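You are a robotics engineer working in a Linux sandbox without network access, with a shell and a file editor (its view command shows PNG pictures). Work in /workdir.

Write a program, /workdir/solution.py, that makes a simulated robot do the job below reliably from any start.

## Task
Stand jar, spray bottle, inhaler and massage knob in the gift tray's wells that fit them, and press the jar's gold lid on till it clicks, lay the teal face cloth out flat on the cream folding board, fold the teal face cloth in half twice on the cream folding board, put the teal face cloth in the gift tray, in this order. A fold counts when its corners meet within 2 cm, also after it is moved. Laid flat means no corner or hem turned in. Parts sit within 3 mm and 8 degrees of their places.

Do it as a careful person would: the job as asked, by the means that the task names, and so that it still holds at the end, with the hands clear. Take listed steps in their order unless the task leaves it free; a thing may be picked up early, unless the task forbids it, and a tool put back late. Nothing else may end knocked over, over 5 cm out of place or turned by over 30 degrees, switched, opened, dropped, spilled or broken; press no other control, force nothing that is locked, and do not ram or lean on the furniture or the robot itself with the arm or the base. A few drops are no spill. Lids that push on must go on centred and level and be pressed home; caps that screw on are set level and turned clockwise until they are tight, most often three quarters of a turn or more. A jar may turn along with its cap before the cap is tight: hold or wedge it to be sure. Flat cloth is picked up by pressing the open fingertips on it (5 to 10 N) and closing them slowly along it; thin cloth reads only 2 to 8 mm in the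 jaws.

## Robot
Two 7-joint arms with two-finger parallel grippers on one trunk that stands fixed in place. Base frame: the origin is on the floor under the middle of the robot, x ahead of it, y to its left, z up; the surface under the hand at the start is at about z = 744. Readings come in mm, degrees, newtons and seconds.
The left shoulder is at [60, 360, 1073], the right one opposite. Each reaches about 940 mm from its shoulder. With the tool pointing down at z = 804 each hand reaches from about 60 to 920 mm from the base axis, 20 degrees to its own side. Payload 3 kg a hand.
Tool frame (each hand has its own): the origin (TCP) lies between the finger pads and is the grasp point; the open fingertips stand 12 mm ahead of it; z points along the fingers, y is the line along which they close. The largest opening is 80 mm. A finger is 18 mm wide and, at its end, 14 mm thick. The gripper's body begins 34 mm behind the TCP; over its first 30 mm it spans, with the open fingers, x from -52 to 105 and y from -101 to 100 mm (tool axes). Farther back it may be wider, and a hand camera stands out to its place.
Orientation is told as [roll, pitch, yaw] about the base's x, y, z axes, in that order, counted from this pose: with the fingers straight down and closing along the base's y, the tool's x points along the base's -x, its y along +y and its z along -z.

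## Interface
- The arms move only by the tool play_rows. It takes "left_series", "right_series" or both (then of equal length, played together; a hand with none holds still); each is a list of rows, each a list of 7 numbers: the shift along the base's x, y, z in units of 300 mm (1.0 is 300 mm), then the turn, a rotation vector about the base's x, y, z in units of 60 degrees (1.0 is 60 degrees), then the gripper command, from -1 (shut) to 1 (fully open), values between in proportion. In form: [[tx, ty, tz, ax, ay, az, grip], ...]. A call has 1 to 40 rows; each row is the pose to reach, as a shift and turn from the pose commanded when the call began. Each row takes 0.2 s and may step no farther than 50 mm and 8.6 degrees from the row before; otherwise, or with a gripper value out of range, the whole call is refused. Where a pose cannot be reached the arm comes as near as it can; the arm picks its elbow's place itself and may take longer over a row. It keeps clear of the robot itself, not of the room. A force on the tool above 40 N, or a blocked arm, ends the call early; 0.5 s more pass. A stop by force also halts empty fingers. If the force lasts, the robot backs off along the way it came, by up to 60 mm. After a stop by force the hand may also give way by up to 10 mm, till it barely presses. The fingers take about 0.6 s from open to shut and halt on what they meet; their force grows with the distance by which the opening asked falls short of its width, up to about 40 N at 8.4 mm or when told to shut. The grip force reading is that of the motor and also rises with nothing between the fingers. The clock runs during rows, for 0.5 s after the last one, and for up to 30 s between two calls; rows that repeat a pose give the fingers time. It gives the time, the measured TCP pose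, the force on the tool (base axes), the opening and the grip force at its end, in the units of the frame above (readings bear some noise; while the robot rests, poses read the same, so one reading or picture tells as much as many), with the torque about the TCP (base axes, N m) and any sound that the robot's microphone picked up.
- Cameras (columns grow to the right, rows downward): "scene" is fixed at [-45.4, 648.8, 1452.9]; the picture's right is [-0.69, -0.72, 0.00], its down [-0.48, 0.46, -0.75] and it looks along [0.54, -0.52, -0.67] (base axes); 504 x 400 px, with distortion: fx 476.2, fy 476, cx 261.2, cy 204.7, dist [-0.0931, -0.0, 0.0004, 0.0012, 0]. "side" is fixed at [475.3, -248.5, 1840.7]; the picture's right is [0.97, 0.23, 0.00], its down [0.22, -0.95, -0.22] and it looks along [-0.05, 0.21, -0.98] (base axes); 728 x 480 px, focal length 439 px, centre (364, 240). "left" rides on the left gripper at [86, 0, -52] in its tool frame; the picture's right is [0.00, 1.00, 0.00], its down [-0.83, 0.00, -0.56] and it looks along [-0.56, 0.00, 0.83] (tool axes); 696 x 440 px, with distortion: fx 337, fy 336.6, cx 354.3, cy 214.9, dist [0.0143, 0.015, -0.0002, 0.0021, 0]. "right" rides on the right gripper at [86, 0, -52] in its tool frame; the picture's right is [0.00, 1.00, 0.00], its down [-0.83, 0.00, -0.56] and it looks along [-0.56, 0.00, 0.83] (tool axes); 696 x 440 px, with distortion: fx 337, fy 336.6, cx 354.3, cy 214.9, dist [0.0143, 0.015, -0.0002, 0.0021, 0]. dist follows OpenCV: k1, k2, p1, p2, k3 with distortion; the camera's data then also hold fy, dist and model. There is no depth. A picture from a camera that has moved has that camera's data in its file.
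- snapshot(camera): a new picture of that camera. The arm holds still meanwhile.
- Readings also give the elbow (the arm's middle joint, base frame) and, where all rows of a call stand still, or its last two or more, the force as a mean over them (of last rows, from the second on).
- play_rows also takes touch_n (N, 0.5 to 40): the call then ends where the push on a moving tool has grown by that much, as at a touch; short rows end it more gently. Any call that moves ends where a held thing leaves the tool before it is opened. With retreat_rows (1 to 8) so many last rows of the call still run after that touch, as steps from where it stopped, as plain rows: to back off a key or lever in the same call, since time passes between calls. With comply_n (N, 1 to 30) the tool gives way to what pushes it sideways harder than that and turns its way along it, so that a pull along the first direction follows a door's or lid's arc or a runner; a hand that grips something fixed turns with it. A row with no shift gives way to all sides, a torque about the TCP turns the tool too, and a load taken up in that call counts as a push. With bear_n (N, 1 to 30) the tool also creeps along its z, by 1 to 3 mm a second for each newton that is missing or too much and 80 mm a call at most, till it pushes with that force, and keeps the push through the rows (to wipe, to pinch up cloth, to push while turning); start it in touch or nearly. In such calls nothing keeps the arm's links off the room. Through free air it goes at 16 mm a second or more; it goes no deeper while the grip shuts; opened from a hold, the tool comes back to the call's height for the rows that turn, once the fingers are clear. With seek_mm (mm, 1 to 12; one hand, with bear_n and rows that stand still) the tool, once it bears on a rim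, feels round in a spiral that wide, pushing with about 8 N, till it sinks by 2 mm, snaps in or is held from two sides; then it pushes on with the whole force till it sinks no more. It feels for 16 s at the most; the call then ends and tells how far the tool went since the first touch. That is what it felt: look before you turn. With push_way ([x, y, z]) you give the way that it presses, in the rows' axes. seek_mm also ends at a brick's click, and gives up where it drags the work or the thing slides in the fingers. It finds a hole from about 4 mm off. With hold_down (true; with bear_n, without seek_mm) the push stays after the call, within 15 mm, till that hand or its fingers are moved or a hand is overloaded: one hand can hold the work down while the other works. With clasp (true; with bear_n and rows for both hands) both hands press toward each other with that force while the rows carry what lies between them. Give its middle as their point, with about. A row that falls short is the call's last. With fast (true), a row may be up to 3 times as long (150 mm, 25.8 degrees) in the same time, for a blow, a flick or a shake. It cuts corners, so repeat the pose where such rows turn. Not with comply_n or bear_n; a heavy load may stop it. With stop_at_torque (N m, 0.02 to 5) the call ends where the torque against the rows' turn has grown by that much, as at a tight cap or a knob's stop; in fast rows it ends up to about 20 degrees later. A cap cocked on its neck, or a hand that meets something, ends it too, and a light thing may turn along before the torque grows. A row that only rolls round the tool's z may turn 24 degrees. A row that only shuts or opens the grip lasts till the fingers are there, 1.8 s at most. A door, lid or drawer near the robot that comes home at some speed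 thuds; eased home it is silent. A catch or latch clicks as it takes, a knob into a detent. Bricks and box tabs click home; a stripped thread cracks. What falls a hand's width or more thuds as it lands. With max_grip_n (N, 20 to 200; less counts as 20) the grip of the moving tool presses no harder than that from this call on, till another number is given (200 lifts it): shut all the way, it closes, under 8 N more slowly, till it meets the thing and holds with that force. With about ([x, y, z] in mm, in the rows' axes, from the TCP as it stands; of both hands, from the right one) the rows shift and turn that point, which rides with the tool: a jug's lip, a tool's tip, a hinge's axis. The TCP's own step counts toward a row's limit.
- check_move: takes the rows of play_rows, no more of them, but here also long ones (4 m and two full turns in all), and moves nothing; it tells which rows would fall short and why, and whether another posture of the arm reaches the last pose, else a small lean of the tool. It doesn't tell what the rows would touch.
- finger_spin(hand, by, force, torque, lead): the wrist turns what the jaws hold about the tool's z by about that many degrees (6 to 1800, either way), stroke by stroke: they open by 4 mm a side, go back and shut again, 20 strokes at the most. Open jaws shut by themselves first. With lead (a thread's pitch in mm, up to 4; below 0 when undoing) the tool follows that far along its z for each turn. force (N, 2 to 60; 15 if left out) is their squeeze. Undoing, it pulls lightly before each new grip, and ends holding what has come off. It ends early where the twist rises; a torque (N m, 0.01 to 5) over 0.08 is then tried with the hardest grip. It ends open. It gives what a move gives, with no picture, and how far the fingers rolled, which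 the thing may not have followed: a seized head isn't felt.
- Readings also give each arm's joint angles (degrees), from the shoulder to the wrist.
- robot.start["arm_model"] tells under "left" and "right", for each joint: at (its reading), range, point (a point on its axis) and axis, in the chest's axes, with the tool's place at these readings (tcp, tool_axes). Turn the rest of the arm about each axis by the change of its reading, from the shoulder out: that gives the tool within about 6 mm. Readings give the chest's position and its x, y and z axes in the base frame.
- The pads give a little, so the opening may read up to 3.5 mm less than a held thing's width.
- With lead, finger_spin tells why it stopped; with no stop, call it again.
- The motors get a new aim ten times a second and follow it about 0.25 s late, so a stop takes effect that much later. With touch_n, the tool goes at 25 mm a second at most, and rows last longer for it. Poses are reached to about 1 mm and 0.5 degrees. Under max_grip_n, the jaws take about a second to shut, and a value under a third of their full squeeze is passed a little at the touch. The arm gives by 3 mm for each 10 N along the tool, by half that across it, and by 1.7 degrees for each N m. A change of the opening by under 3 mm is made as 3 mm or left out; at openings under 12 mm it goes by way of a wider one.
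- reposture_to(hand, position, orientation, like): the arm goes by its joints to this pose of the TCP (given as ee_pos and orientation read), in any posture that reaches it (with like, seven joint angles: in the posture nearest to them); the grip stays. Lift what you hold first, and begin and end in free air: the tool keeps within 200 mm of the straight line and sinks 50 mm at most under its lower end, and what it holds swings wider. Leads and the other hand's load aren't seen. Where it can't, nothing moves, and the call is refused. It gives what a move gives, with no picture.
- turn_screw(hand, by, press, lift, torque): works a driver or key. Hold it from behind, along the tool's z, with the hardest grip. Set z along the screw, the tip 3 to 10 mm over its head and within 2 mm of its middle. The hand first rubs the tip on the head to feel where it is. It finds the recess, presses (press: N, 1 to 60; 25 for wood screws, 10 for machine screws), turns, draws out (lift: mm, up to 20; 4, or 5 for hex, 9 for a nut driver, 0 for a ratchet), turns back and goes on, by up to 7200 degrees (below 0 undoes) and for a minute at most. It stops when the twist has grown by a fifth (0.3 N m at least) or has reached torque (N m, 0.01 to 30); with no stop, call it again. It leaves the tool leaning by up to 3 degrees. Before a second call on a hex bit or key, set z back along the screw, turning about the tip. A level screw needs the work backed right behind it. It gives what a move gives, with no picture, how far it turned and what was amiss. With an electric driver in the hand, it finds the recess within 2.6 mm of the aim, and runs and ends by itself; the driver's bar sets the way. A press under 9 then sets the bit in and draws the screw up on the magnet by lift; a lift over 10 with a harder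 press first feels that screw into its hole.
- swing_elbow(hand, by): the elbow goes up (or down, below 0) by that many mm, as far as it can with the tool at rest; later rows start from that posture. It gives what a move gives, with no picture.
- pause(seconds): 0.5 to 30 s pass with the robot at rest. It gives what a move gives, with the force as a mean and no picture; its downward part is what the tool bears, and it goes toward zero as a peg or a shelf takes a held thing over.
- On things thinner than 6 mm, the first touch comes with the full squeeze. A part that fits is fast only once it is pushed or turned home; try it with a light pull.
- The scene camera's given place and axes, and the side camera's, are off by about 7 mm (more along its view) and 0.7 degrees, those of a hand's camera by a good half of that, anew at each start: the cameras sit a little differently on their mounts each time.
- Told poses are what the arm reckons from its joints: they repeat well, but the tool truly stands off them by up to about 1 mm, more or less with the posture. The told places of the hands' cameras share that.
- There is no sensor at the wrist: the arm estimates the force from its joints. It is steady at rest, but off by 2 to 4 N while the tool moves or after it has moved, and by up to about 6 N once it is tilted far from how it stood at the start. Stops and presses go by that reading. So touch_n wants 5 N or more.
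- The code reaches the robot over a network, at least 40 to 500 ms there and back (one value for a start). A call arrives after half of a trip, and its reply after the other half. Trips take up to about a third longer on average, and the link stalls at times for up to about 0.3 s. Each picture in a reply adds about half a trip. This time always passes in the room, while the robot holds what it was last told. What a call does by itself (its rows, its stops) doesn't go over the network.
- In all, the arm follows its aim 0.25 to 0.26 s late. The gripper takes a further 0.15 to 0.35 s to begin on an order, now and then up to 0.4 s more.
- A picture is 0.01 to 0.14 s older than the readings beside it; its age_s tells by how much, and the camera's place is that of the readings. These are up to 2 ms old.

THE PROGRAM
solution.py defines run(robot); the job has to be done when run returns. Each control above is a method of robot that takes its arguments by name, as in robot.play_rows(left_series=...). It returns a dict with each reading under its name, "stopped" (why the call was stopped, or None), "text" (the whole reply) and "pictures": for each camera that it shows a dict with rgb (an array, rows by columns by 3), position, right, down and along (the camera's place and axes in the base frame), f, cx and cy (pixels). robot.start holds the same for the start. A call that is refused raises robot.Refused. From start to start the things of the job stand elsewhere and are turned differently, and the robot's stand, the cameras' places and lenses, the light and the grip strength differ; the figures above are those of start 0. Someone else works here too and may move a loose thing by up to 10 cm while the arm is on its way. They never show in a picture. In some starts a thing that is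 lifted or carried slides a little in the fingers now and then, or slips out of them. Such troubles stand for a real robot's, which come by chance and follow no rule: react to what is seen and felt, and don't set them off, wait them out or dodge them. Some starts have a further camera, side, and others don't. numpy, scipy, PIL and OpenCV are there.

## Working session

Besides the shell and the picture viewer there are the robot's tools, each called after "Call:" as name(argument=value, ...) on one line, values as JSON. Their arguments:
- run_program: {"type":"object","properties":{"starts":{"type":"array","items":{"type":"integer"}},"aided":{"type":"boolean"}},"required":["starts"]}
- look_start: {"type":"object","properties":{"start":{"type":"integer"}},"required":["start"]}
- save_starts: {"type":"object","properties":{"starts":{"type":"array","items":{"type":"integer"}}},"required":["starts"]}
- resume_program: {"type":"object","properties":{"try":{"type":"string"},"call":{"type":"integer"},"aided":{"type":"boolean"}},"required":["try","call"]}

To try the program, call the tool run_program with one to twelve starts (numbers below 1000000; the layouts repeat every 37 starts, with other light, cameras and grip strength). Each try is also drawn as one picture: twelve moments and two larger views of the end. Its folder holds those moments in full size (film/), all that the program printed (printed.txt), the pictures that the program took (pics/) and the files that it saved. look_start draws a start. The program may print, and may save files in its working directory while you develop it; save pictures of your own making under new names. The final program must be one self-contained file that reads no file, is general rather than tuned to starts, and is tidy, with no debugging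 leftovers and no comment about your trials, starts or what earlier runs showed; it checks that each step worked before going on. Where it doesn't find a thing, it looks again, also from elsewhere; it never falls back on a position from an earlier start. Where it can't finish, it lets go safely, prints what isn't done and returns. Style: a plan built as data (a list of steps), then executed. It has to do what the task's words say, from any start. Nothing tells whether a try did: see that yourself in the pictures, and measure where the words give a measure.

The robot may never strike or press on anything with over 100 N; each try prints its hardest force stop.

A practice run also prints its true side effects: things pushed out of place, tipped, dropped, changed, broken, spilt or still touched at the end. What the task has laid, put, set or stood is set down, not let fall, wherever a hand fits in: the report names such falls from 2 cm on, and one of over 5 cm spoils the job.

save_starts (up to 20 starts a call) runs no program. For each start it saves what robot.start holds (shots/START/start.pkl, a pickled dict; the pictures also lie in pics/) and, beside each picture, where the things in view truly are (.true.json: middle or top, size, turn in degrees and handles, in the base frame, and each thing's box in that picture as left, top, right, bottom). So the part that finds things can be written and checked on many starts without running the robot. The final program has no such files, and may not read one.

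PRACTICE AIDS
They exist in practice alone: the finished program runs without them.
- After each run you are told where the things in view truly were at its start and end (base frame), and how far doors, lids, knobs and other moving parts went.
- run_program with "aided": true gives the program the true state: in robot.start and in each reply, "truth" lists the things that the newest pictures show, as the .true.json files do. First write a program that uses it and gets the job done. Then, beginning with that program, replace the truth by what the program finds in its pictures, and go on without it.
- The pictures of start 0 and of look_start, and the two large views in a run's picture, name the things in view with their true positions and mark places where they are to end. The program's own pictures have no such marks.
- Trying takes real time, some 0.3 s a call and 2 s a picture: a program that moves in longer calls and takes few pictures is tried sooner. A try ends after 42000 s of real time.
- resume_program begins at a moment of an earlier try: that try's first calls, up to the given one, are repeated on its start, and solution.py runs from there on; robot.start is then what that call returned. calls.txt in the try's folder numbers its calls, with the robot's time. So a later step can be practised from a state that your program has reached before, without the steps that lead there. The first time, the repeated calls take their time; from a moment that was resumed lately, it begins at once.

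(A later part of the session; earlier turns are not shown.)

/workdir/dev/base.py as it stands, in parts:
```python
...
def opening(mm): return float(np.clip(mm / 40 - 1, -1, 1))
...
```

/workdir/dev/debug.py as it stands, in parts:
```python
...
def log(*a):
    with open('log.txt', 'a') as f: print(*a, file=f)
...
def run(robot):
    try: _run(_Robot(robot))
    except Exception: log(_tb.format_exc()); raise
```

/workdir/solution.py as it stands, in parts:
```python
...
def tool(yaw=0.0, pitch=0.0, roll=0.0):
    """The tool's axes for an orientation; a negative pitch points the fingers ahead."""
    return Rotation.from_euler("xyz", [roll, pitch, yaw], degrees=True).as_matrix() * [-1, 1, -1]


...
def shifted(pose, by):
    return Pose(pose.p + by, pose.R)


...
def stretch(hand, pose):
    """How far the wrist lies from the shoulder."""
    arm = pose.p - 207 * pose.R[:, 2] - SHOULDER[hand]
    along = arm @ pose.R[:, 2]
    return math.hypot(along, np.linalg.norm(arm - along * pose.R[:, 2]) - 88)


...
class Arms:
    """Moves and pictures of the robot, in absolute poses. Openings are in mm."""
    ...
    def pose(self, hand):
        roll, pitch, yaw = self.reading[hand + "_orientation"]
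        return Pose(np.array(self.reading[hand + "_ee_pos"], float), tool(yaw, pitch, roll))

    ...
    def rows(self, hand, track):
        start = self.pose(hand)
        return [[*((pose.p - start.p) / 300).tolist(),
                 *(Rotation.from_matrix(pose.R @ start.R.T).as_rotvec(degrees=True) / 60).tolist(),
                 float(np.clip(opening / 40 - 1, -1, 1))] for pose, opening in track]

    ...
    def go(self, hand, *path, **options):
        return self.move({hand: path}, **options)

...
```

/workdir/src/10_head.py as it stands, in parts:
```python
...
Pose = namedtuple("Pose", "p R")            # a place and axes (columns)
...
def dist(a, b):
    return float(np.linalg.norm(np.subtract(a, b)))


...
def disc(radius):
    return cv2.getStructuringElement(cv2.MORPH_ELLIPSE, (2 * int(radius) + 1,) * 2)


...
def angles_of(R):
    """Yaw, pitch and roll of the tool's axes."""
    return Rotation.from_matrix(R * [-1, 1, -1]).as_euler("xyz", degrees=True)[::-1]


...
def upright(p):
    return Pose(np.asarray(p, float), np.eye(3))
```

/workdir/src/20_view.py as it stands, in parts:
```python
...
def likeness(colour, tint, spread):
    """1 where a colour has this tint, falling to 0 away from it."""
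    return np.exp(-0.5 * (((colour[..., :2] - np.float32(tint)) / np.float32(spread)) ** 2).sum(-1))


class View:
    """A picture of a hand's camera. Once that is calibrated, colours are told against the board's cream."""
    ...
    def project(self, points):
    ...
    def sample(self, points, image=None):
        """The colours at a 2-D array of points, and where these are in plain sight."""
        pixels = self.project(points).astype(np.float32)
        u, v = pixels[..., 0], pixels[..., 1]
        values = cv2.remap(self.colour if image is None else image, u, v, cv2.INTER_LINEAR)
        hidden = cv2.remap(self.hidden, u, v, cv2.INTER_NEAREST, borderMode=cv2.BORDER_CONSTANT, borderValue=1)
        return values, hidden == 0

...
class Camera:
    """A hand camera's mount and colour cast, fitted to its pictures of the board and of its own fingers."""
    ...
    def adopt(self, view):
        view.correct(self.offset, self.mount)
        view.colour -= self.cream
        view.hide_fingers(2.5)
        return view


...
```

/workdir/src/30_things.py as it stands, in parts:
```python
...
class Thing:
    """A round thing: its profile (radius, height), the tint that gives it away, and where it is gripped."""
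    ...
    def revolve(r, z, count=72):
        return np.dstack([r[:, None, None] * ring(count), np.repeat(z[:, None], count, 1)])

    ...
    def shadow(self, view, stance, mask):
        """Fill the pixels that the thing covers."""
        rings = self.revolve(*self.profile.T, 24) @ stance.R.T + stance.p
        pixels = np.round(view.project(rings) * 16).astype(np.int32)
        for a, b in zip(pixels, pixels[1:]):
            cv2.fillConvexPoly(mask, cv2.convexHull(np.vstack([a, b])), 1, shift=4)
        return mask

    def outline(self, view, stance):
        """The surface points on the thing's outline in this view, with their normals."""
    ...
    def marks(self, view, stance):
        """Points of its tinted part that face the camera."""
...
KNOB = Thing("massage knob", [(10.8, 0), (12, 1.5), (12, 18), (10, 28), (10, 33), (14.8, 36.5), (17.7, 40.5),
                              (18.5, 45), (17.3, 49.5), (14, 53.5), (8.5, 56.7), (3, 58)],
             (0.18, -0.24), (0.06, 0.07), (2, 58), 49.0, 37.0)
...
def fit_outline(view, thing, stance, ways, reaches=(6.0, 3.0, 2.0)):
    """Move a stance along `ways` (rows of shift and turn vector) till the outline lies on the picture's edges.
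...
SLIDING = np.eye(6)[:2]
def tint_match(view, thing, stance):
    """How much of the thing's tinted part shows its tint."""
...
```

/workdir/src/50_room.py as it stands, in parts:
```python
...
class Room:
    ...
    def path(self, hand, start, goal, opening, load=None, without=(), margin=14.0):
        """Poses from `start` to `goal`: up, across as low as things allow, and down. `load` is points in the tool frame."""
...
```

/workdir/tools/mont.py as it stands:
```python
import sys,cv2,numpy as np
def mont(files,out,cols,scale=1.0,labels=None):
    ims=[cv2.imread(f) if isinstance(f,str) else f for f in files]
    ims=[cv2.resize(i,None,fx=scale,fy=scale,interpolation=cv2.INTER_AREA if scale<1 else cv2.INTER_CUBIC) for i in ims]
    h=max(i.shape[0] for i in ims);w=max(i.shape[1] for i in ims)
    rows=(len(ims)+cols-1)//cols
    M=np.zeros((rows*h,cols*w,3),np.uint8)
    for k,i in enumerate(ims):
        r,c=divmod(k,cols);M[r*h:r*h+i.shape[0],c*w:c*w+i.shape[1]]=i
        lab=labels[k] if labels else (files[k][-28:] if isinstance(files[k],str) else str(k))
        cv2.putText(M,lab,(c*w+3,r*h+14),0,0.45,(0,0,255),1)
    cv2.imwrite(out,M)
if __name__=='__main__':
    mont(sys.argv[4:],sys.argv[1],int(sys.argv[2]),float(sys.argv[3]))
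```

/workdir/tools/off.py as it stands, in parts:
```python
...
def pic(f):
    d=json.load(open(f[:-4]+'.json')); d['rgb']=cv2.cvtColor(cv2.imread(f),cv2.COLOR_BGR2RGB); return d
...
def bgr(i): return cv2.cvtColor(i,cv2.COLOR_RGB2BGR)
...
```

```bash
cd /workdir/runs; ls 010_start1/pics | tr '\n' ' '; echo; ls 010_start1 | tr '\n' ' '; sed -n 45,56p 010_start17/log.txt | cut -c1-220; echo; sed -n 92,120p 010_start34/log.txt | cut -c1-220
```

```text
000_left.json 000_left.png 000_right.json 000_right.png 000_scene.json 000_scene.png 000_side.json 000_side.png 002_left.json 002_left.png 003_right.json 003_right.png 007_right.json 007_right.png 009_right.json 009_right.png 013_left.json 013_left.png 016_left.json 016_left.png 018_left.json 018_left.png 021_left.json 021_left.png 025_left.json 025_left.png 036_right.json 036_right.png 040_right.json 040_right.png 043_right.json 043_right.png 049_right.json 049_right.png 054_left.json 054_left.png 059_left.json 059_left.png 070_right.json 070_right.png 075_right.json 075_right.png 077_right.json 077_right.png 083_right.json 083_right.png 088_left.json 088_left.png 093_left.json 093_left.png 103_right.json 103_right.png 108_right.json 108_right.png 110_right.json 110_right.png 116_right.json 116_right.png 121_left.json 121_left.png 124_left.json 124_left.png 126_left.json 126_left.png 130_left.json 130_left.png 132_left.json 132_left.png 136_left.json 136_left.png 138_left.json 138_left.png 141_left.json 141_left.png 144_left.json 144_left.png 147_left.json 147_left.png 149_left.json 149_left.png 153_left.json 153_left.png 155_left.json 155_left.png 158_left.json 158_left.png 161_left.json 161_left.png 164_left.json 164_left.png 166_left.json 166_left.png 170_left.json 170_left.png 172_left.json 172_left.png 175_left.json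 175_left.png 177_left.json 177_left.png 181_left.json 181_left.png 183_left.json 183_left.png 186_left.json 186_left.png 
calls.txt film film.png log.txt pics printed.txt solution.py v002.pkl v003.pkl v006.pkl v008.pkl v011.pkl v013.pkl v015.pkl v017.pkl v021.pkl v029.pkl v033.pkl v035.pkl v040.pkl v044.pkl v048.pkl v056.pkl v060.pkl v062.pkl v067.pkl v071.pkl v075.pkl v083.pkl v087.pkl v089.pkl v094.pkl v098.pkl v101.pkl v103.pkl v106.pkl v108.pkl v111.pkl v113.pkl v116.pkl v118.pkl v121.pkl v123.pkl v126.pkl v128.pkl v131.pkl v133.pkl v136.pkl v138.pkl v141.pkl v143.pkl v146.pkl v148.pkl v151.pkl v153.pkl v156.pkl > next_transfer spray bottle
< next_transfer (spray bottle, None, G(16,left,32,20), G(30,left,32,30))
> take spray bottle G(16,left,32,20)
#29 [49.7 +8s] 16  L [469.5, 490.4, 863.4] [0.2, -31.9, 19.8] w36.1 g0.0 F[0.7, 1.6, -1.4] 
#30 look left
#31 [51.6 +4s] 2  L [469.4, 489.8, 837.7] [0.0, -31.8, 20.1] w36.1 g0.2 F[0.7, -0.9, -1.5] 
#32 [52.4 +2s] 3 {'touch_n': 9} L [469.4, 489.8, 834.3] [-0.2, -31.7, 20.1] w36.1 g0.0 F[0.2, 0.4, -1.0] 
#33 [53.9 +4s] 1  L [469.3, 490.0, 834.3] [-0.2, -31.7, 20.2] w0.0 g18.3 F[0.3, 0.2, -1.1] 
#34 [55.1 +3s] 1  L [469.3, 490.0, 834.3] [-0.2, -31.7, 20.2] w36.1 g0.1 F[0.3, 0.2, -1.1] 
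#35 [56.3 +3s] 2  L [468.2, 488.9, 862.1] [0.3, -31.8, 19.9] w36.1 g0.1 F[1.1, 1.3, -1.6] 
< take None
> next_transfer spray bottle

> next_transfer inhaler
< next_transfer (inhaler, [492.6  24.9 744. ], G(0,left,0,0), G(0,left,0,-40))
> take inhaler G(0,left,0,0)
#54 [100.5 +3s] 1  R [773.9, -254.2, 878.9] [-0.1, -10.1, -29.9] w32.5 g0.0 F[1.1, 1.0, 0.2] 
#55 [104.4 +8s] 15  R [329.4, -480.0, 1099.8] [0.2, -0.2, 0.1] w80.1 g0.1 F[2.0, 0.4, 0.9] 
#56 [107.7 +9s] 12  L [649.1, 384.0, 847.5] [0.1, 0.0, -0.1] w33.0 g0.1 F[0.1, -0.5, 0.7] 
#57 look left
#58 [109.6 +3s] 2  L [649.0, 382.6, 822.6] [0.0, -0.1, 0.0] w33.0 g0.1 F[-0.3, -0.5, 1.1] 
#59 [111.7 +4s] 2 {'touch_n': 9} L [649.2, 383.4, 790.8] [0.0, -0.1, 0.0] w33.0 g0.0 F[0.6, -0.7, 1.5] 
#60 [113.2 +4s] 1  L [649.2, 383.4, 790.7] [0.0, -0.1, 0.0] w15.4 g37.6 F[0.5, -0.8, 1.7] 
#61 look left
< take P[ 1.  -0.4 50.7]
> set_down inhaler P[ 1.  -0.4 50.7] G(0,left,0,-40) [492.6  24.9 744. ]
> carry inhaler P[ 1.  -0.4 50.7] G(0,left,0,-40) [492.6  24.9 758. ]
#62 [117.5 +12s] 15  L [493.4, 22.1, 813.8] [-0.2, -0.1, -40.1] w11.5 g36.8 F[-0.1, -2.6, 10.1] 
#63 [118.8 +3s] 2  L [493.5, 26.6, 803.6] [0.1, 0.2, -39.6] w0.0 g28.2 F[0.0, -0.1, 1.1] stopped in row 2 (left hand): the held thing left the tool; the commanded pose is now the measured one
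< carry False
#64 [120.2 +4s] 1  L [493.7, 26.6, 803.4] [0.1, 0.3, -39.6] w29.1 g0.0 F[0.3, 0.3, 1.2] 
#65 [121.7 +3s] 3  L [493.5, 26.6, 860.5] [0.1, 0.2, -39.6] w29.1 g0.2 F[0.4, -0.4, -0.1] 
< set_down None
> next_transfer inhaler
< next_transfer (inhaler, None, G(5,right,10,40), G(246,right,10,-30))
> take inhaler G(5,right,10,40)
#66 [122.9 +2s] 1  L [493.6, 26.6, 872.9] [0.1, 0.3, -39.6] w29.1 g0.2 F[0.6, -0.5, 0.0] 
#67 [127.0 +7s] 16  L [329.5, 559.4, 1099.7] [0.0, 0.0, -0.3] w80.1 g0.0 F[0.6, -0.2, -0.4] 
#68 [131.4 +8s] 17  R [492.4, 27.4, 852.7] [0.0, -10.1, 40.0] w32.8 g0.0 F[0.8, 0.4, 0.8] 
#69 look right
> search_thing inhaler
> search function [-130.2    2.1] inhaler
```

```bash
cd /workdir; cat dev/clothx.py; for d in runs/005_start* runs/006_start0 runs/007_start* runs/009_start25; do echo $d $(ls $d/pics/*.png | wc -l) $(tail -1 $d/calls.txt | cut -c1-60); done; head -50 runs/010_start17/calls.txt | tail -18 | cut -c1-200
```

```text
from base import *
SH={'left':np.array([60,360,1073.]),'right':np.array([60,-360,1073.])}
def stretch(h,p,R):
    z=R[:,2]; a=np.array(p,float)-207*z-SH[h]; al=a@z; rad=np.linalg.norm(a-al*z)
    return math.hypot(al,rad-88)
def teal(rgb):
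    f=cv2.GaussianBlur(rgb,(0,0),0.8).astype(np.float32)+2
    r,g,b=f[...,0],f[...,1],f[...,2]
    return (r<0.62*g)&(b>0.68*g)&(b<1.35*g)&(g>30)
class Plan:
    def __init__(s,v,B,z=747,half=(260,560)):
        s.x1,s.y1=B[0]+half[0],B[1]+half[1]
        s.im=v.plan(B[0]-half[0],s.x1,B[1]-260,s.y1,z)
    def xy(s,px): px=np.asarray(px,float); return np.stack([s.x1-px[...,1],s.y1-px[...,0]],-1)
    def px(s,xy): xy=np.asarray(xy,float); return np.stack([s.y1-xy[...,1],s.x1-xy[...,0]],-1)
def silhouette(pl):
    m=cv2.morphologyEx(teal(pl.im).astype(np.uint8),cv2.MORPH_OPEN,np.ones((3,3),np.uint8))
    m=cv2.morphologyEx(m,cv2.MORPH_CLOSE,cv2.getStructuringElement(cv2.MORPH_ELLIPSE,(21,21)))
    c=max(cv2.findContours(m,cv2.RETR_EXTERNAL,cv2.CHAIN_APPROX_NONE)[0],key=cv2.contourArea)
    return pl.xy(c[:,0]),cv2.contourArea(c)
def view_pose(h,at,height=370):
    for pitch in (22,18,14,10,6,2,-2,-6,-10):
        R=tool(0,pitch); cam=np.array([at[0]-height*math.tan(math.radians(34-pitch-4)),at[1],744+height])
        p=cam-R@[86,0,-52]
        if stretch(h,p,R)<695: break
    return p,R
N=[0]
def dump(b,v,B,tag,marks=()):
    pl=Plan(v,B); im=pl.im.copy()
    c=b.thing('teal face cloth')
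    if c:
        for i,q in enumerate(c['own_corners']):
            pt=tuple(int(a) for a in pl.px(v.on_plane(v.project(np.array([q])),747)[0,:2]))
            cv2.circle(im,pt,2,(255,0,0),-1); cv2.putText(im,f'{i}:{q[2]-747:.0f}',(pt[0]+4,pt[1]),0,0.5,(200,0,0),1)
    for q in marks: cv2.circle(im,tuple(int(a) for a in pl.px(np.array(q[:2]))),5,(0,0,255),1)
    N[0]+=1; save(f'd{N[0]:02d}_{tag}.png',im[:,0:] if tag=='heap' else im[:,300:])
    return pl
def yaw_for(d,pref=0):
    y=math.degrees(math.atan2(d[1],d[0]))-90
    return (y-pref+90)%180-90+pref
def pinch(b,hs,w,steps=3,force=6):
    P={h:(b.pos(h),b.axes(h)) for h in hs}
    b.play({h:[(*P[h],opening(w))]*3+[(*P[h],opening(w*(1-k/steps))) for k in range(1,steps+1)] for h in hs},bear_n=force)
runs/005_start0 10 9 6.2 s snapshot
runs/005_start2 10 9 10.0 s snapshot
runs/005_start6 10 9 7.2 s snapshot
runs/005_start9 10 9 8.5 s snapshot
runs/006_start0 14 17 24.7 s snapshot
runs/007_start0 12 21 39.4 s snapshot
runs/007_start10 12 21 47.8 s snapshot
runs/007_start18 12 21 32.6 s snapshot
runs/007_start7 6 8 16.5 s snapshot
runs/009_start25 7 43 78.2 s play_rows
33 53.9 s play_rows
34 55.1 s play_rows
35 56.3 s play_rows
36 57.5 s play_rows
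37 57.7 s snapshot
38 59.6 s play_rows
39 60.4 s play_rows
40 62.8 s play_rows
41 64.0 s play_rows
42 65.3 s play_rows
43 66.4 s play_rows
44 66.6 s snapshot
45 67.8 s play_rows
46 68.6 s play_rows
47 70.2 s play_rows
48 71.4 s play_rows
49 72.5 s play_rows
50 73.4 s play_rows
```

```bash
cd /workdir; sed -n '/^def run/,$p' runs/007_start0/solution.py; ls runs/007_start0/pics/*.png | xargs -n1 basename | tr '\n' ' '; echo;  sed -n '/^def run/,$p' runs/006_start0/solution.py
```

```text
def run(robot):
    b=Bot(robot); log('t',time.time())
    B=np.array(b.thing('cream folding board')['top'])
    m=np.array(b.thing('teal face cloth')['centre'])
    b.go('left',view_pose('left',m+[20,-60,0]))
    v=b.look('left'); pl=dump(b,v,B,'heap'); c,a=silhouette(pl)
    def end(c,d):
        tip=c[np.argmax(c@d)]; near=c[np.linalg.norm(c-tip,axis=1)<50]
        inw=unit(near.mean(0)-tip); return tip,inw
    tip,inw=end(c,np.array([0,-1.])); p=tip+inw*20; R=tool(yaw_for(inw))
    b.both([((*p,850),R,opening(50)),((*p,764),R)],[((B[0]-150,B[1]-200,1000),tool(0))]*2)
    pinch(b,['left'],50,steps=3)
    q=np.array([B[0]-60,B[1]-130])
    b.go('left',((*p,790),R),((*q,790),R),((*q,764),R))
    b.go('left',(None,None,opening(50)))
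    b.go('left',((*q,860),R,1),view_pose('left',B+[-30,30,0]))
    v=b.look('left'); pl=dump(b,v,B,'moved'); c,a=silhouette(pl)
    G={}
    for h,s in (('left',1),('right',-1)):
        tip,inw=end(c,np.array([0,s*1.])); G[h]=(tip+inw*20,tool(np.clip(yaw_for(inw),-45,45)))
    dump(b,v,B,'grasp',[G[h][0] for h in HANDS])
    b.both(*[[((*G[h][0],850),G[h][1],opening(50)),((*G[h][0],768),G[h][1])] for h in HANDS])
    pinch(b,HANDS,50,steps=2)
    x=B[0]-190
    b.both(*[[((*G[h][0],850),G[h][1]),((x,B[1]+s*115,1060),tool(0))] for h,s in (('left',1),('right',-1))])
    b.look('scene'); b.look('left')
    b.both(*[[((x,B[1]+s*125,1060),tool(0))] for h,s in (('left',1),('right',-1))],step=10)
    b.look('scene')
    b.both(*[[((B[0]-200,B[1]+s*125,900),tool(0)),((B[0]-60,B[1]+s*125,800),tool(0)),((B[0]+110,B[1]+s*125,766),tool(0,-15))] for h,s in (('left',1),('right',-1))],step=35)
    b.look('scene'); b.look('left')
    b.both(*[[(None,None,opening(50))]]*2)
    b.both([(b.pos('left')+[-20,0,100],None,1),view_pose('left',B+[0,30,0])],[(b.pos('right')+[-20,0,100],None,1),((B[0]-150,B[1]-230,1000),tool(0))])
    v=b.look('left'); pl=dump(b,v,B,'laid'); log('t',time.time())
000_left.png 000_right.png 000_scene.png 000_side.png 002_left.png 010_left.png 015_scene.png 016_left.png 019_scene.png 021_scene.png 022_left.png 025_left.png 
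def run(robot):
    b=Bot(robot)
    B=np.array(b.thing('cream folding board')['top'])
    cl=b.thing('teal face cloth'); c=np.array(cl['own_corners'][3]); m=np.array(cl['centre'])
    d=unit((m-c)*[1,1,0]); log(c,m,d)
    p=c+d*18
    yaw=math.degrees(math.atan2(d[1],d[0]))-90
    yaw=(yaw+90)%180-90
    R=tool(yaw)
    b.go('left',((p[0],p[1],850),R,opening(44)),((p[0],p[1],775),R))
    b.look('left')
    b.go('left',((p[0],p[1],745),R),touch_n=5)
    b.look('left')
    q=b.pos('left')
    b.play({'left':[(q,R,opening(44))]*2+[(q,R,opening(44*(1-k/10))) for k in range(1,11)]+[(q,R,-1)]*2},bear_n=6)
    b.look('left')
    b.go('left',((p[0],p[1],850),R))
    b.look('left'); b.look('scene')
    b.go('left',((p[0],p[1],1230),R))
    # right hand looks from the side
    Rr=turn([1,0,0],60)@tool(90)
    b.both([((B[0],B[1]+150,1230),R)],[((B[0],B[1]-200,1000),tool(90,-45))])
    b.look('right'); b.look('scene'); b.look('left')
    b.go('left',((B[0],B[1]+150,1230),tool(yaw+(-90 if yaw>0 else 90))))
    b.look('right'); b.look('scene')
```

```bash
cd /workdir; ls runs/009_start25 runs/009_start25/pics runs/007_start0 runs/007_start10 | tr '\n' ' '; sed -n '/^def run/,$p' runs/009_start25/solution.py | head -70
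```

```text
runs/007_start0: calls.txt d01_heap.png d02_moved.png d03_grasp.png d04_laid.png film film.png log.txt pics printed.txt solution.py  runs/007_start10: calls.txt d01_heap.png d02_moved.png d03_grasp.png d04_laid.png film film.png log.txt pics printed.txt solution.py  runs/009_start25: calls.txt film film.png log.txt pics printed.txt solution.py  runs/009_start25/pics: 000_left.json 000_left.png 000_right.json 000_right.png 000_scene.json 000_scene.png 000_side.json 000_side.png 002_right.json 002_right.png 005_right.json 005_right.png 007_right.json 007_right.png def run(robot):
    b=Bot(robot); log('t',time.time())
    T={t['name']:t for t in b.truth}
    B=np.array(T['cream folding board']['top'])
    y=B[1]+60
    b.both([((450,y+150,1000),tool(0,0))],[((450,y-130,1000),tool(90,-50))])
    b.look('right'); log('pose',b.pos('left').tolist(),b.axes('left').tolist())
    b.both([((450,y+150,1000),tool(-90,0),0)],[((450,y-130,1000),tool(90,-50))])
    b.look('right'); log('pose',b.pos('left').tolist(),b.axes('left').tolist())
    b.both([((450,y+150,1000),tool(-90,-80),0)],[((450,y-130,1000),tool(90,-50))])
    b.look('right'); log('pose',b.pos('left').tolist(),b.axes('left').tolist())
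    b.both([((B[0],y,900),tool(0,0),-1)],[((330,-480,1100),tool(0))])
    for yaw,lean,guess in [(0,0,52),(0,10,45),(0,20,38),(0,30,28),(0,40,20),(20,30,45),(-20,30,45),(-20,0,80),(-45,0,105),(-90,0,102),(-90,20,85),(-90,30,75)]:
        R=turn([0,1,0],-lean)@tool(yaw)
        b.go('left',((B[0]+228-guess-35,y,900),None),((B[0]+228-guess-35,y,900),R),((B[0]+228-guess-12,y,900),R))
        b.go('left',((B[0]+228,y,900),R),touch_n=5)
        log('wall',yaw,lean,round(B[0]+228-b.pos('left')[0],1),b.last['left_ft_force'],b.last['left_ft_torque'])
        b.go('left',(b.pos('left')-[45,0,0],R))
```

```bash
cd /workdir; python3 - <<'E'
import sys; sys.path.insert(0,'tools')
from mont import mont
import cv2
fs=[f'runs/007_start{s}/{n}' for s in (0,10,18) for n in ('d01_heap.png','d02_moved.png','d04_laid.png')]
ims=[cv2.imread(f) for f in fs]; ims=[i[:, :520] for i in ims]
mont(ims,'scratch/m.png',3,0.8,[f[9:] for f in fs])
E
```

```text
(no output)
```

View /workdir/scratch/m.png

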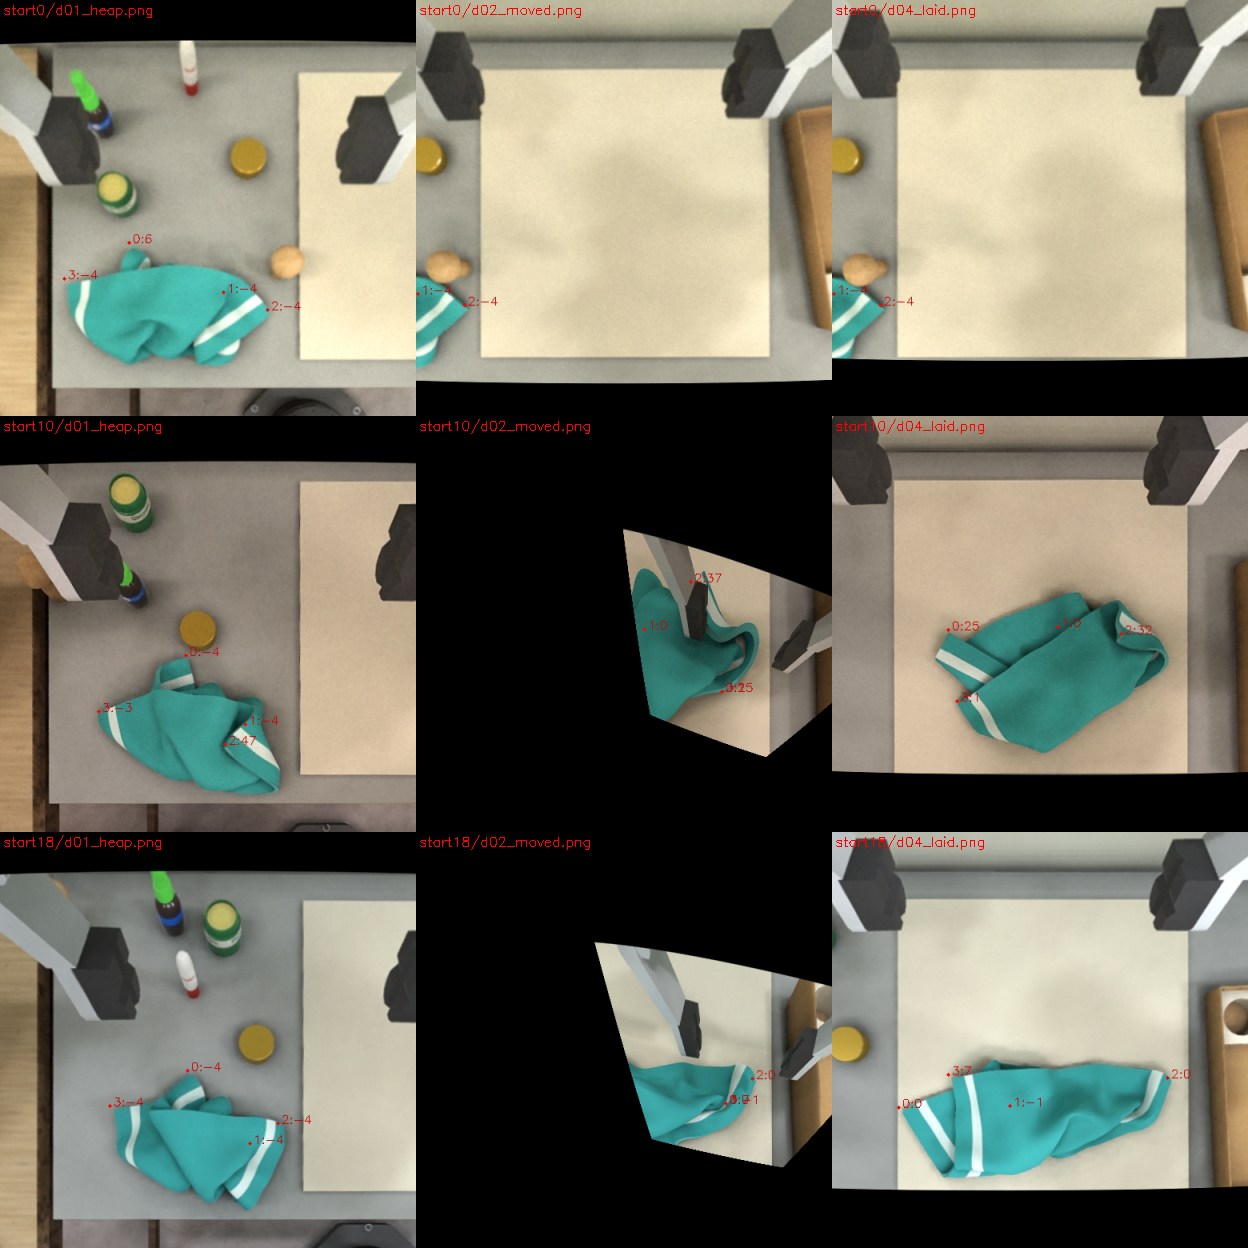

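```bash
cd /workdir; ls runs/006_start0/pics/*.png | xargs -n1 basename | tr '\n' ' '; cut -c1-250 runs/006_start0/log.txt | tail -22; python3 - <<'E'
import sys,glob; sys.path.insert(0,'tools')
from mont import mont
import cv2
fs=sorted(glob.glob('runs/006_start0/pics/*.png'))[4:]
fs=[fs[i] for i in (1,2,3,5,6,8)]
mont(fs,'scratch/m.png',3,0.65,[f[-14:] for f in fs])
E
```

```text
000_left.png 000_right.png 000_scene.png 000_side.png 002_left.png 004_left.png 007_left.png 009_left.png 010_scene.png 014_right.png 015_scene.png 016_left.png 018_right.png 019_scene.png [434. 507. 743.] [394. 374. 762.] [-0.28800839 -0.95762789  0.        ]
[2.2 real 6.5] left [428.5, 489.7, 775.0] [-0.1, 0.1, -16.7] w44.1 gf0.0 F[0.4, 2.1, 1.2] 
look left ([[477.0, 422.0, 753.0], [417.0, 305.0, 743.0], [395.0, 250.0, 743.0], [434.0, 507.0, 743.0]], 0.28, 801.0)
[4.0 real 17.2] left [429.4, 489.8, 755.5] [-0.1, 0.0, -16.8] w44.1 gf0.0 F[-0.8, -0.1, 2.8] stopped in row 1 (left hand): the force on the tool changed by as much as was asked; the commanded pose now lies on the row's line, as far along as the tool 
look left ([[477.0, 423.0, 746.0], [417.0, 305.0, 743.0], [397.0, 251.0, 743.0], [435.0, 508.0, 743.0]], 0.28, 801.0)
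[12.9 real 92.2] left [429.3, 489.2, 755.0] [-0.1, 0.0, -16.4] w5.5 gf7.2 F[-0.9, -0.4, 5.7] 
look left ([[476.0, 425.0, 743.0], [417.0, 305.0, 743.0], [401.0, 256.0, 743.0], [431.0, 491.0, 743.0]], 0.28, 797.0)
[14.9 real 17.9] left [430.0, 490.6, 847.2] [0.4, -0.1, -17.0] w5.3 gf6.2 F[-0.5, 0.3, 0.0] 
look left ([[477.0, 426.0, 749.0], [416.0, 306.0, 743.0], [403.0, 260.0, 743.0], [431.0, 492.0, 835.0]], 0.27, 848.0)
look scene ([[477.0, 426.0, 749.0], [416.0, 306.0, 743.0], [403.0, 260.0, 743.0], [431.0, 492.0, 835.0]], 0.27, 848.0)
[18.2 real 26.1] left [427.8, 490.1, 1230.5] [-0.1, 0.0, -16.8] w5.3 gf6.2 F[-0.3, 1.2, -0.4] 
[21.4 real 23.3] left [521.9, 174.6, 1229.7] [0.0, 0.1, -16.8] w5.3 gf6.8 F[-0.6, 0.2, -0.4] right [521.4, -175.4, 1000.0] [-0.5, -45.0, 90.1] w80.0 gf0.0 F[-0.9, 1.8, 0.6] 
look right ([[545.0, 133.0, 969.0], [494.0, 114.0, 833.0], [521.0, 231.0, 970.0], [523.0, 175.0, 1218.0]], 0.15, 1231.0)
look scene ([[553.0, 151.0, 966.0], [491.0, 116.0, 832.0], [521.0, 244.0, 973.0], [523.0, 175.0, 1218.0]], 0.15, 1231.0)
look left ([[553.0, 169.0, 964.0], [488.0, 125.0, 831.0], [520.0, 257.0, 978.0], [523.0, 175.0, 1218.0]], 0.15, 1231.0)
[24.6 real 22.4] left [522.4, 175.3, 1230.2] [0.2, 0.0, 73.1] w5.3 gf5.7 F[-1.8, 0.7, -1.5] 
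look right ([[517.0, 209.0, 963.0], [560.0, 156.0, 829.0], [444.0, 167.0, 979.0], [521.0, 173.0, 1218.0]], 0.15, 1231.0)
look scene ([[515.0, 206.0, 962.0], [560.0, 162.0, 829.0], [440.0, 166.0, 981.0], [521.0, 173.0, 1218.0]], 0.16, 1231.0)
```

View /workdir/scratch/m.png

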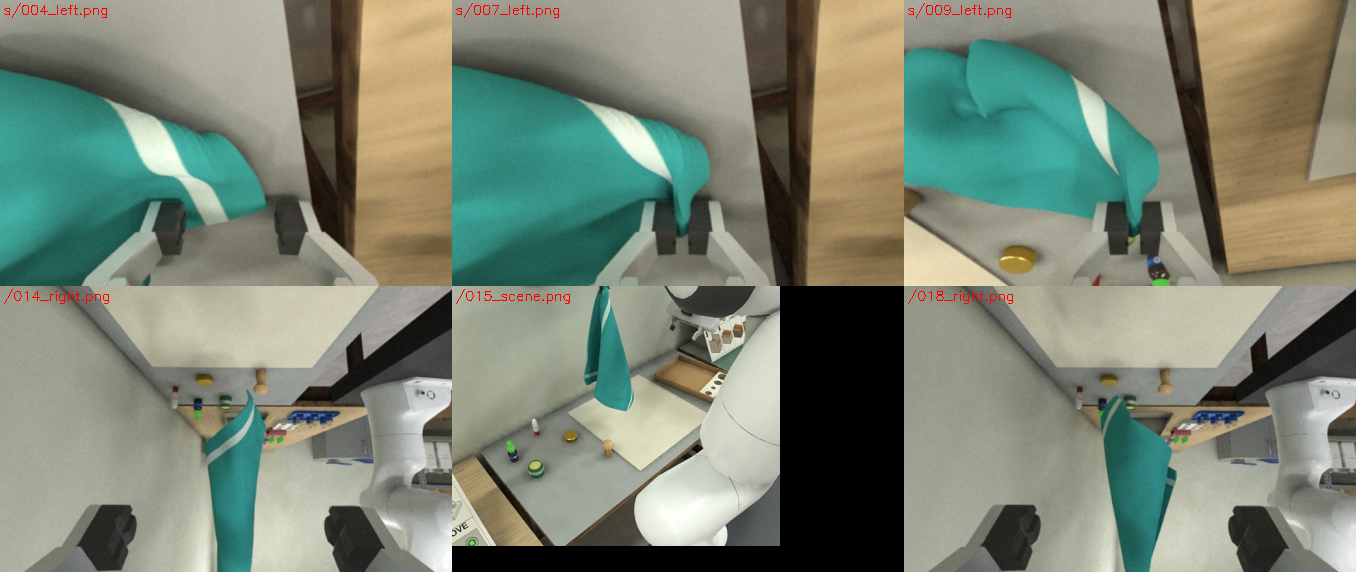

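```bash
cd /workdir; cat >> tools/off.py <<'E'
def looks(d):
    """{debug call number: (View, record)} of a run."""
    ps=sorted(glob.glob(d+'/v*.pkl'),key=lambda f:int(os.path.basename(f)[1:-4])); fs=sorted([f for f in glob.glob(d+'/pics/*.png') if not os.path.basename(f).startswith('000') and ('left' in f[-9:] or 'right' in f[-10:])],key=lambda f:int(os.path.basename(f).split('_')[0]))
    return {int(os.path.basename(p)[1:-4]):(p,f) for p,f in zip(ps,fs)}
def load(d,n):
    p,f=looks(d)[n]; r=pickle.load(open(p,'rb'))
    v=View(pic(f),Pose(*r['pose']),r['opening']); v.f=f
    cams=r['cams'] if r['hand'] in r['cams'] else pickle.load(open(list(looks(d).values())[-1][0],'rb'))['cams']
    c=Camera.__new__(Camera); c.__dict__.update(cams[r['hand']]); c.adopt(v)
    return v,r
E
python3 - <<'E'
import sys; sys.path.insert(0,'tools')
from off import *
v,r=load('runs/010_start1',98); print(v.f)
T={t['name']:t for t in r['truth']}; c=T['wooden massage knob']['centre']; print(c)
st=upright([*c[:2],740])
s,share=fit_outline(v,KNOB,st,SLIDING); print(s.p,share,tint_match(v,KNOB,s))
im=bgr(v.rgb).copy()
for p in v.project(KNOB.outline(v,s)[0]): cv2.circle(im,tuple(int(a) for a in p),1,(0,0,255),-1)
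m=(likeness(v.colour,KNOB.tint,KNOB.spread)*255).astype(np.uint8)
print(np.median(v.sample(KNOB.marks(v,s)[None])[0][0],0))
mont([im,cv2.cvtColor(m,cv2.COLOR_GRAY2BGR)],'scratch/m.png',2,0.8)
E
```

```text
runs/010_start1/pics/121_left.png
[923.0, 364.0, 769.0]
[925.3  363.02 740.  ] 0.5904761904761905 0.9796380090497737
[ 0.19 -0.25 -0.73]
```

View /workdir/scratch/m.png

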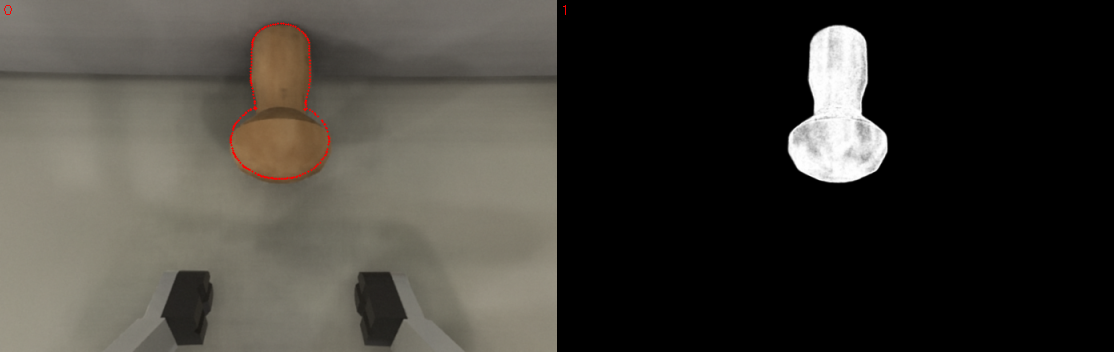

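```bash
cd /workdir; cat > scratch/t20.py <<'E'
import sys; sys.path.insert(0,'tools')
from off import *
# close views of the knob
V=[]
for d in ['runs/010_start1','runs/010_start0','runs/010_start8','runs/010_start28']:
    k=0
    for n in looks(d):
        if n<15 or n>104: continue
        v,r=load(d,n); T={t['name']:t for t in r['truth'] or []}
        if 'wooden massage knob' not in T: continue
        c=np.array(T['wooden massage knob']['centre']); 
        if dist(c,v.place)<200 and c[2]<775 and r['opening']>45:
            V.append((v,np.array([c[0],c[1],740. if c[2]<771 else 744]))); print(d,n,c,np.round(angles_of(v.hand.R)))
zs=np.array([0,1.5,10,18,23,28,32,35,38,41,44,47,50,53,55.5,57.2,58])
r0=np.interp(zs,*KNOB.profile[:,::-1].T)
def res(x):
    th=Thing('k',np.c_[x[:len(zs)],zs],KNOB.tint,KNOB.spread,KNOB.tinted,49,37); out=[(x[:len(zs)]-r0)*0.3]
    for i,(v,c) in enumerate(V):
        st=upright(c+x[len(zs)+3*i:][:3]); out.append(x[len(zs)+3*i:][:3]*1.0)
        rings=(th.revolve(*th.profile.T,48)+st.p); px=v.project(rings)
        S=4; m=np.zeros((440*S,696*S),np.uint8)
        px=np.round((px*S+(S-1)/2)*16).astype(np.int32)
        for a,b in zip(px,px[1:]): cv2.fillConvexPoly(m,cv2.convexHull(np.vstack([a,b])),255,shift=4)
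        m=cv2.GaussianBlur(cv2.resize(m,(696,440),interpolation=cv2.INTER_AREA)/255.,(0,0),1.5)
        out.append((m-v.M)[v.W].ravel())
    return np.concatenate(out)
for v,c in V:
    M=((v.colour[...,0]-v.colour[...,1])>0.2).astype(np.float32); v.M=cv2.GaussianBlur(M,(0,0),1.5)
    v.W=cv2.dilate(KNOB.shadow(v,upright(c),np.zeros_like(v.hidden)),disc(10))>0
x=np.r_[r0,np.zeros(3*len(V))]
for it in range(8):
    f=res(x); J=np.array([(res(x+0.3*e)-f)/0.3 for e in np.eye(len(x))]).T
    x=x-np.linalg.lstsq(J,f,rcond=None)[0].clip(-1,1)
print(np.c_[zs,r0,x[:len(zs)]]); print(x[len(zs):].reshape(-1,3))
E
python3 scratch/t20.py
```

```text
runs/010_start1 17 [923. 364. 769.] [-20. -25.   0.]
runs/010_start1 98 [923. 364. 769.] [  0. -40.   0.]
runs/010_start1 103 [923. 364. 769.] [  0. -40.   0.]
runs/010_start0 17 [452. 235. 769.] [ 10. -25.   0.]
runs/010_start0 56 [452. 235. 769.] [-20.   0.  -0.]
runs/010_start0 67 [ 413. -244.  773.] [-80.  -0.  -0.]
runs/010_start0 82 [ 414. -248.  773.] [-60. -18.   0.]
runs/010_start8 17 [726. 426. 769.] [ 10. -18.   0.]
runs/010_start8 30 [726. 426. 769.] [10.  0.  0.]
runs/010_start8 79 [672. 245. 773.] [ 40. -25.   0.]
runs/010_start8 90 [ 680. -294.  773.] [-70. -25.  -0.]
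runs/010_start28 21 [603. 308. 769.] [-30. -32.  -0.]
runs/010_start28 88 [603. 308. 769.] [-10.   0.  -0.]
runs/010_start28 100 [490.  27. 773.] [40.  0.  0.]
[[ 0.   10.8  11.89]
 [ 1.5  12.   11.86]
 [10.   12.   12.23]
 [18.   12.   11.82]
 [23.   11.    9.74]
 [28.   10.    9.57]
 [32.   10.    9.31]
 [35.   12.74 11.97]
 [38.   15.89 15.27]
 [41.   17.79 18.5 ]
 [44.   18.32 18.69]
 [47.   17.97 18.26]
 [50.   16.89 16.35]
 [53.   14.41 14.67]
 [55.5  10.56  9.29]
 [57.2   6.38  3.7 ]
 [58.    3.   -0.78]]
[[ 1.03  0.08  2.27]
 [ 1.17 -0.88  2.7 ]
 [ 1.05 -0.68  2.46]
 [-0.   -0.    0.  ]
 [-0.03  0.11 -0.12]
 [ 0.61 -1.34 -1.08]
 [ 0.   -0.    0.  ]
 [ 0.04  1.27  2.5 ]
 [ 1.6   0.61  1.04]
 [ 0.28  0.39  0.8 ]
 [ 0.44 -2.12  1.41]
 [ 0.    0.   -0.  ]
 [-0.3   0.    4.58]
 [ 0.86  0.35  1.27]]
```

```bash
cd /workdir; cat > dev/reachx.py <<'E'
def run(robot):
    arms=Arms(robot); out=[]
    log({h:[(j['at'],j['range']) for j in robot.start['arm_model'][h]['joints']] if 'joints' in robot.start['arm_model'][h] else robot.start['arm_model'][h] for h in ['left']})
    hand='left'
    for z in (780,960):
      for d in (130,180,230,280,330,380,430,480,550):
        line=[]
        for lean in (-35,-20,0,10,20,32,40,55,70):
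            p=Pose(np.array([60+d,360,z],float),tool(0,-lean))
            r=robot.check_move(left_series=arms.rows(hand,[(p,80)]))
            f=r.get('left hand would fall short')
            line.append(f"{lean}:{'X' if f else 'o'}({stretch(hand,p):.0f})")
            if f and d==430: log(r['text'][:600])
        log(z,d,*line)
    for d,z in ((300,780),(500,780),(700,780),(300,1000),(500,1000)):
        line=[]
        for yaw in (-175,-160,-145,-130,-115,115,130,145,160,175):
            p=Pose(np.array([60+d,360,z],float),tool(yaw,0))
            r=robot.check_move(left_series=arms.rows(hand,[(Pose(p.p,tool(yaw/2)),80),(p,80)]))
            line.append(f"{yaw}:{'X' if r.get('left hand would fall short') else 'o'}")
        log(z,d,*line)
E
cat src/*.py > solution.py; sed -n '1,/^_calls/p' dev/debug.py >> solution.py; cat dev/reachx.py >> solution.py
```

```text
(no output)
```

Call:
run_program(starts=[0], aided=true)

```text
start 0: the program ran to its end; ended at 10 s after 212 calls; force stops 0; side effects: none; picture: runs/011_start0/film.png
truly, at the start (base frame, mm): brown gift tray middle [522.0, -301.0, 755.0], turned 99.0 degrees; green balm jar middle [542.0, 438.0, 759.0], turned -14.0 degrees; sealed spray bottle middle [637.0, 462.0, 779.0], turned -94.0 degrees; white inhaler stick middle [687.0, 348.0, 773.0], turned -50.0 degrees; wooden massage knob middle [452.0, 235.0, 769.0], turned -108.0 degrees; gold lid middle [593.0, 276.0, 748.0], turned -10.0 degrees; teal face cloth middle [394.0, 374.0, 762.0], its own corners [[477.0, 422.0, 753.0], [417.0, 305.0, 743.0], [395.0, 250.0, 743.0], [434.0, 507.0, 743.0]], 28% lying open; cream folding board top [522.0, 25.0, 744.0], turned -90.0 degrees; gift tray top [554.0, -296.0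, 744.0], turned 99.0 degrees; open bottle of rub middle [235.0, 636.0, 771.0], turned 51.0 degrees
truly, at the end (base frame, mm): brown gift tray middle [522.0, -301.0, 755.0], turned 99.0 degrees; green balm jar middle [542.0, 438.0, 759.0], turned -14.0 degrees; sealed spray bottle middle [637.0, 462.0, 779.0], turned -94.0 degrees; white inhaler stick middle [687.0, 348.0, 773.0], turned -50.0 degrees; wooden massage knob middle [452.0, 235.0, 769.0], turned -108.0 degrees; gold lid middle [593.0, 276.0, 748.0], turned -10.0 degrees; teal face cloth middle [394.0, 374.0, 762.0], its own corners [[477.0, 422.0, 753.0], [417.0, 305.0, 743.0], [395.0, 250.0, 743.0], [434.0, 507.0, 743.0]], 28% lying open; cream folding board top [522.0, 25.0, 744.0], turned -90.0 degrees; gift tray top [554.0, -296.0, 744.0], turned 99.0 degrees; open bottle of rub middle [235.0, 636.0, 771.0], turned 51.0 degrees
```

```bash
cd /workdir; cut -c1-700 runs/011_start0/log.txt
```

```text
{'left': {'at': [0.69, -30.6, -2.17, 150.82, -1.32, 59.98, -0.51], 'range': [[-164.0, 164.0], [-99.0, 99.0], [-164.0, 164.0], [6.0, 174.0], [-164.0, 164.0], [-33.0, 179.0], [-209.0, 119.0]], 'point': [[60.0, 360.0, 0.0], [60.0, 360.0, 0.0], [-100.8, 361.9, 272.0], [-29.8, 364.2, 314.0], [343.4, 369.5, 191.9], [343.4, 369.5, 191.9], [431.0, 370.4, 84.5]], 'axis': [[0.0, 0.0, -1.0], [0.0121, 0.9999, 0.0], [0.509, -0.0062, -0.8608], [-0.0205, 0.9996, -0.0193], [-0.8639, -0.008, 0.5035], [-0.0089, 1.0, 0.0006], [0.0037, -0.0006, 1.0]], 'slides': [False, False, False, False, False, False, False], 'tcp': [430.6, 370.4, -15.5], 'tool_axes': [[-1.0, -0.0001, 0.0037], [-0.0001, 1.0, 0.0006], [-0.0037
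780 130 -35:o(191) -20:X(136) 0:X(96) 10:X(105) 20:X(131) 32:X(118) 40:X(101) 55:X(103) 70:X(144)
780 180 -35:o(238) -20:o(181) 0:X(126) 10:X(119) 20:X(131) 32:X(161) 40:X(138) 55:X(119) 70:X(140)
780 230 -35:o(286) -20:o(229) 0:o(166) 10:X(150) 20:X(150) 32:X(170) 40:X(182) 55:X(151) 70:X(154)
780 280 -35:o(335) -20:o(277) 0:o(210) 10:o(189) 20:o(180) 32:o(190) 40:X(207) 55:X(191) 70:X(181)
780 330 -35:o(384) -20:o(325) 0:o(257) 10:o(232) 20:o(218) 32:o(219) 40:o(231) 55:X(234) 70:X(217)
780 380 -35:o(433) -20:o(374) 0:o(304) 10:o(278) 20:o(260) 32:o(255) 40:o(262) 55:X(280) 70:X(257)
left hand would fall short: row 1 (row 1: joint 5 at its end (1 is at the shoulder); short by 31.0 mm and 6.0 degrees; no clear posture reaches the last pose from here; it does with the tool turned by [-9.0, 0.0, -12.0] degrees about the base axes)
left hand would fall short: row 1 (row 1: joint 5 at its end (1 is at the shoulder); short by 70.0 mm and 18.0 degrees; another posture of the arm reaches the last pose)
780 430 -35:o(482) -20:o(424) 0:o(353) 10:o(325) 20:o(305) 32:o(295) 40:o(299) 55:X(324) 70:X(300)
780 480 -35:o(532) -20:o(473) 0:o(401) 10:o(372) 20:o(351) 32:o(338) 40:o(339) 55:X(358) 70:X(345)
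780 550 -35:o(601) -20:o(542) 0:o(470) 10:o(440) 20:o(417) 32:o(401) 40:o(398) 55:X(412) 70:X(410)
960 130 -35:X(207) -20:X(163) 0:X(103) 10:X(76) 20:X(57) 32:X(57) 40:X(71) 55:X(79) 70:X(53)
960 180 -35:o(251) -20:o(202) 0:X(132) 10:X(95) 20:X(58) 32:X(16) 40:X(23) 55:X(77) 70:X(43)
960 230 -35:o(297) -20:o(245) 0:X(170) 10:X(131) 20:X(92) 32:X(48) 40:X(32) 55:X(67) 70:X(77)
960 280 -35:o(344) -20:o(290) 0:o(214) 10:o(175) 20:X(137) 32:X(97) 40:X(80) 55:X(89) 70:X(122)
960 330 -35:o(392) -20:o(337) 0:o(260) 10:o(221) 20:o(184) 32:X(147) 40:X(130) 55:X(128) 70:X(163)
960 380 -35:o(440) -20:o(385) 0:o(307) 10:o(268) 20:o(232) 32:o(196) 40:o(180) 55:o(173) 70:X(199)
left hand would fall short: row 1 (row 1: joint 5 at its end (1 is at the shoulder); short by 5.0 mm and 3.0 degrees; no clear posture reaches the last pose from here; it does with the tool turned by [-5.0, 0.0, -14.0] degrees about the base axes)
960 430 -35:o(489) -20:o(433) 0:o(355) 10:o(317) 20:o(281) 32:o(246) 40:o(230) 55:o(220) 70:X(240)
960 480 -35:o(537) -20:o(481) 0:o(403) 10:o(365) 20:o(331) 32:o(296) 40:o(280) 55:o(268) 70:X(284)
960 550 -35:o(606) -20:o(550) 0:o(471) 10:o(434) 20:o(400) 32:o(366) 40:o(350) 55:o(337) 70:o(349)
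780 300 -175:o -160:o -145:o -130:o -115:o 115:o 130:o 145:o 160:o 175:o
780 500 -175:o -160:o -145:o -130:o -115:o 115:o 130:o 145:o 160:o 175:X
780 700 -175:o -160:o -145:o -130:o -115:o 115:o 130:o 145:o 160:X 175:X
1000 300 -175:o -160:o -145:o -130:o -115:o 115:o 130:o 145:o 160:o 175:o
1000 500 -175:o -160:o -145:o -130:o -115:o 115:o 130:o 145:o 160:o 175:X
```

```bash
cd /workdir; python3 -c "
import pickle;s=pickle.load(open('shots/0/start.pkl','rb'));print(s['arm_model']['right']['range'],s['arm_model']['right']['axis'][-1])"; sed -n 28,34p runs/010_start17/calls.txt; cat > dev/x.py <<'E'
def run(robot):
    arms=Arms(robot); arms.opening['left']=36.; log(robot.start['text'])
    p=shifted(arms.pose('left'),(0,0,-40))
    log(robot.check_move(left_series=arms.rows('left',[(p,36)]))['text'])
    arms.go('left',p,touch_n=9); log(arms.reading['text']); log({k:v for k,v in arms.reading.items() if k not in('text','pictures','truth')})
    arms.go('left',p); log(arms.reading['text'])
E
cat src/*.py > solution.py; sed -n '1,/^_calls/p' dev/debug.py >> solution.py; cat dev/x.py >> solution.py
```

```text
[[-164.0, 164.0], [-99.0, 99.0], [-164.0, 164.0], [6.0, 174.0], [-164.0, 164.0], [-33.0, 179.0], [-209.0, 119.0]] [0.0007, 0.0009, -1.0]
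28 45.6 s snapshot
29 49.7 s play_rows
30 49.8 s snapshot
31 51.6 s play_rows
32 52.4 s play_rows
33 53.9 s play_rows
34 55.1 s play_rows
```

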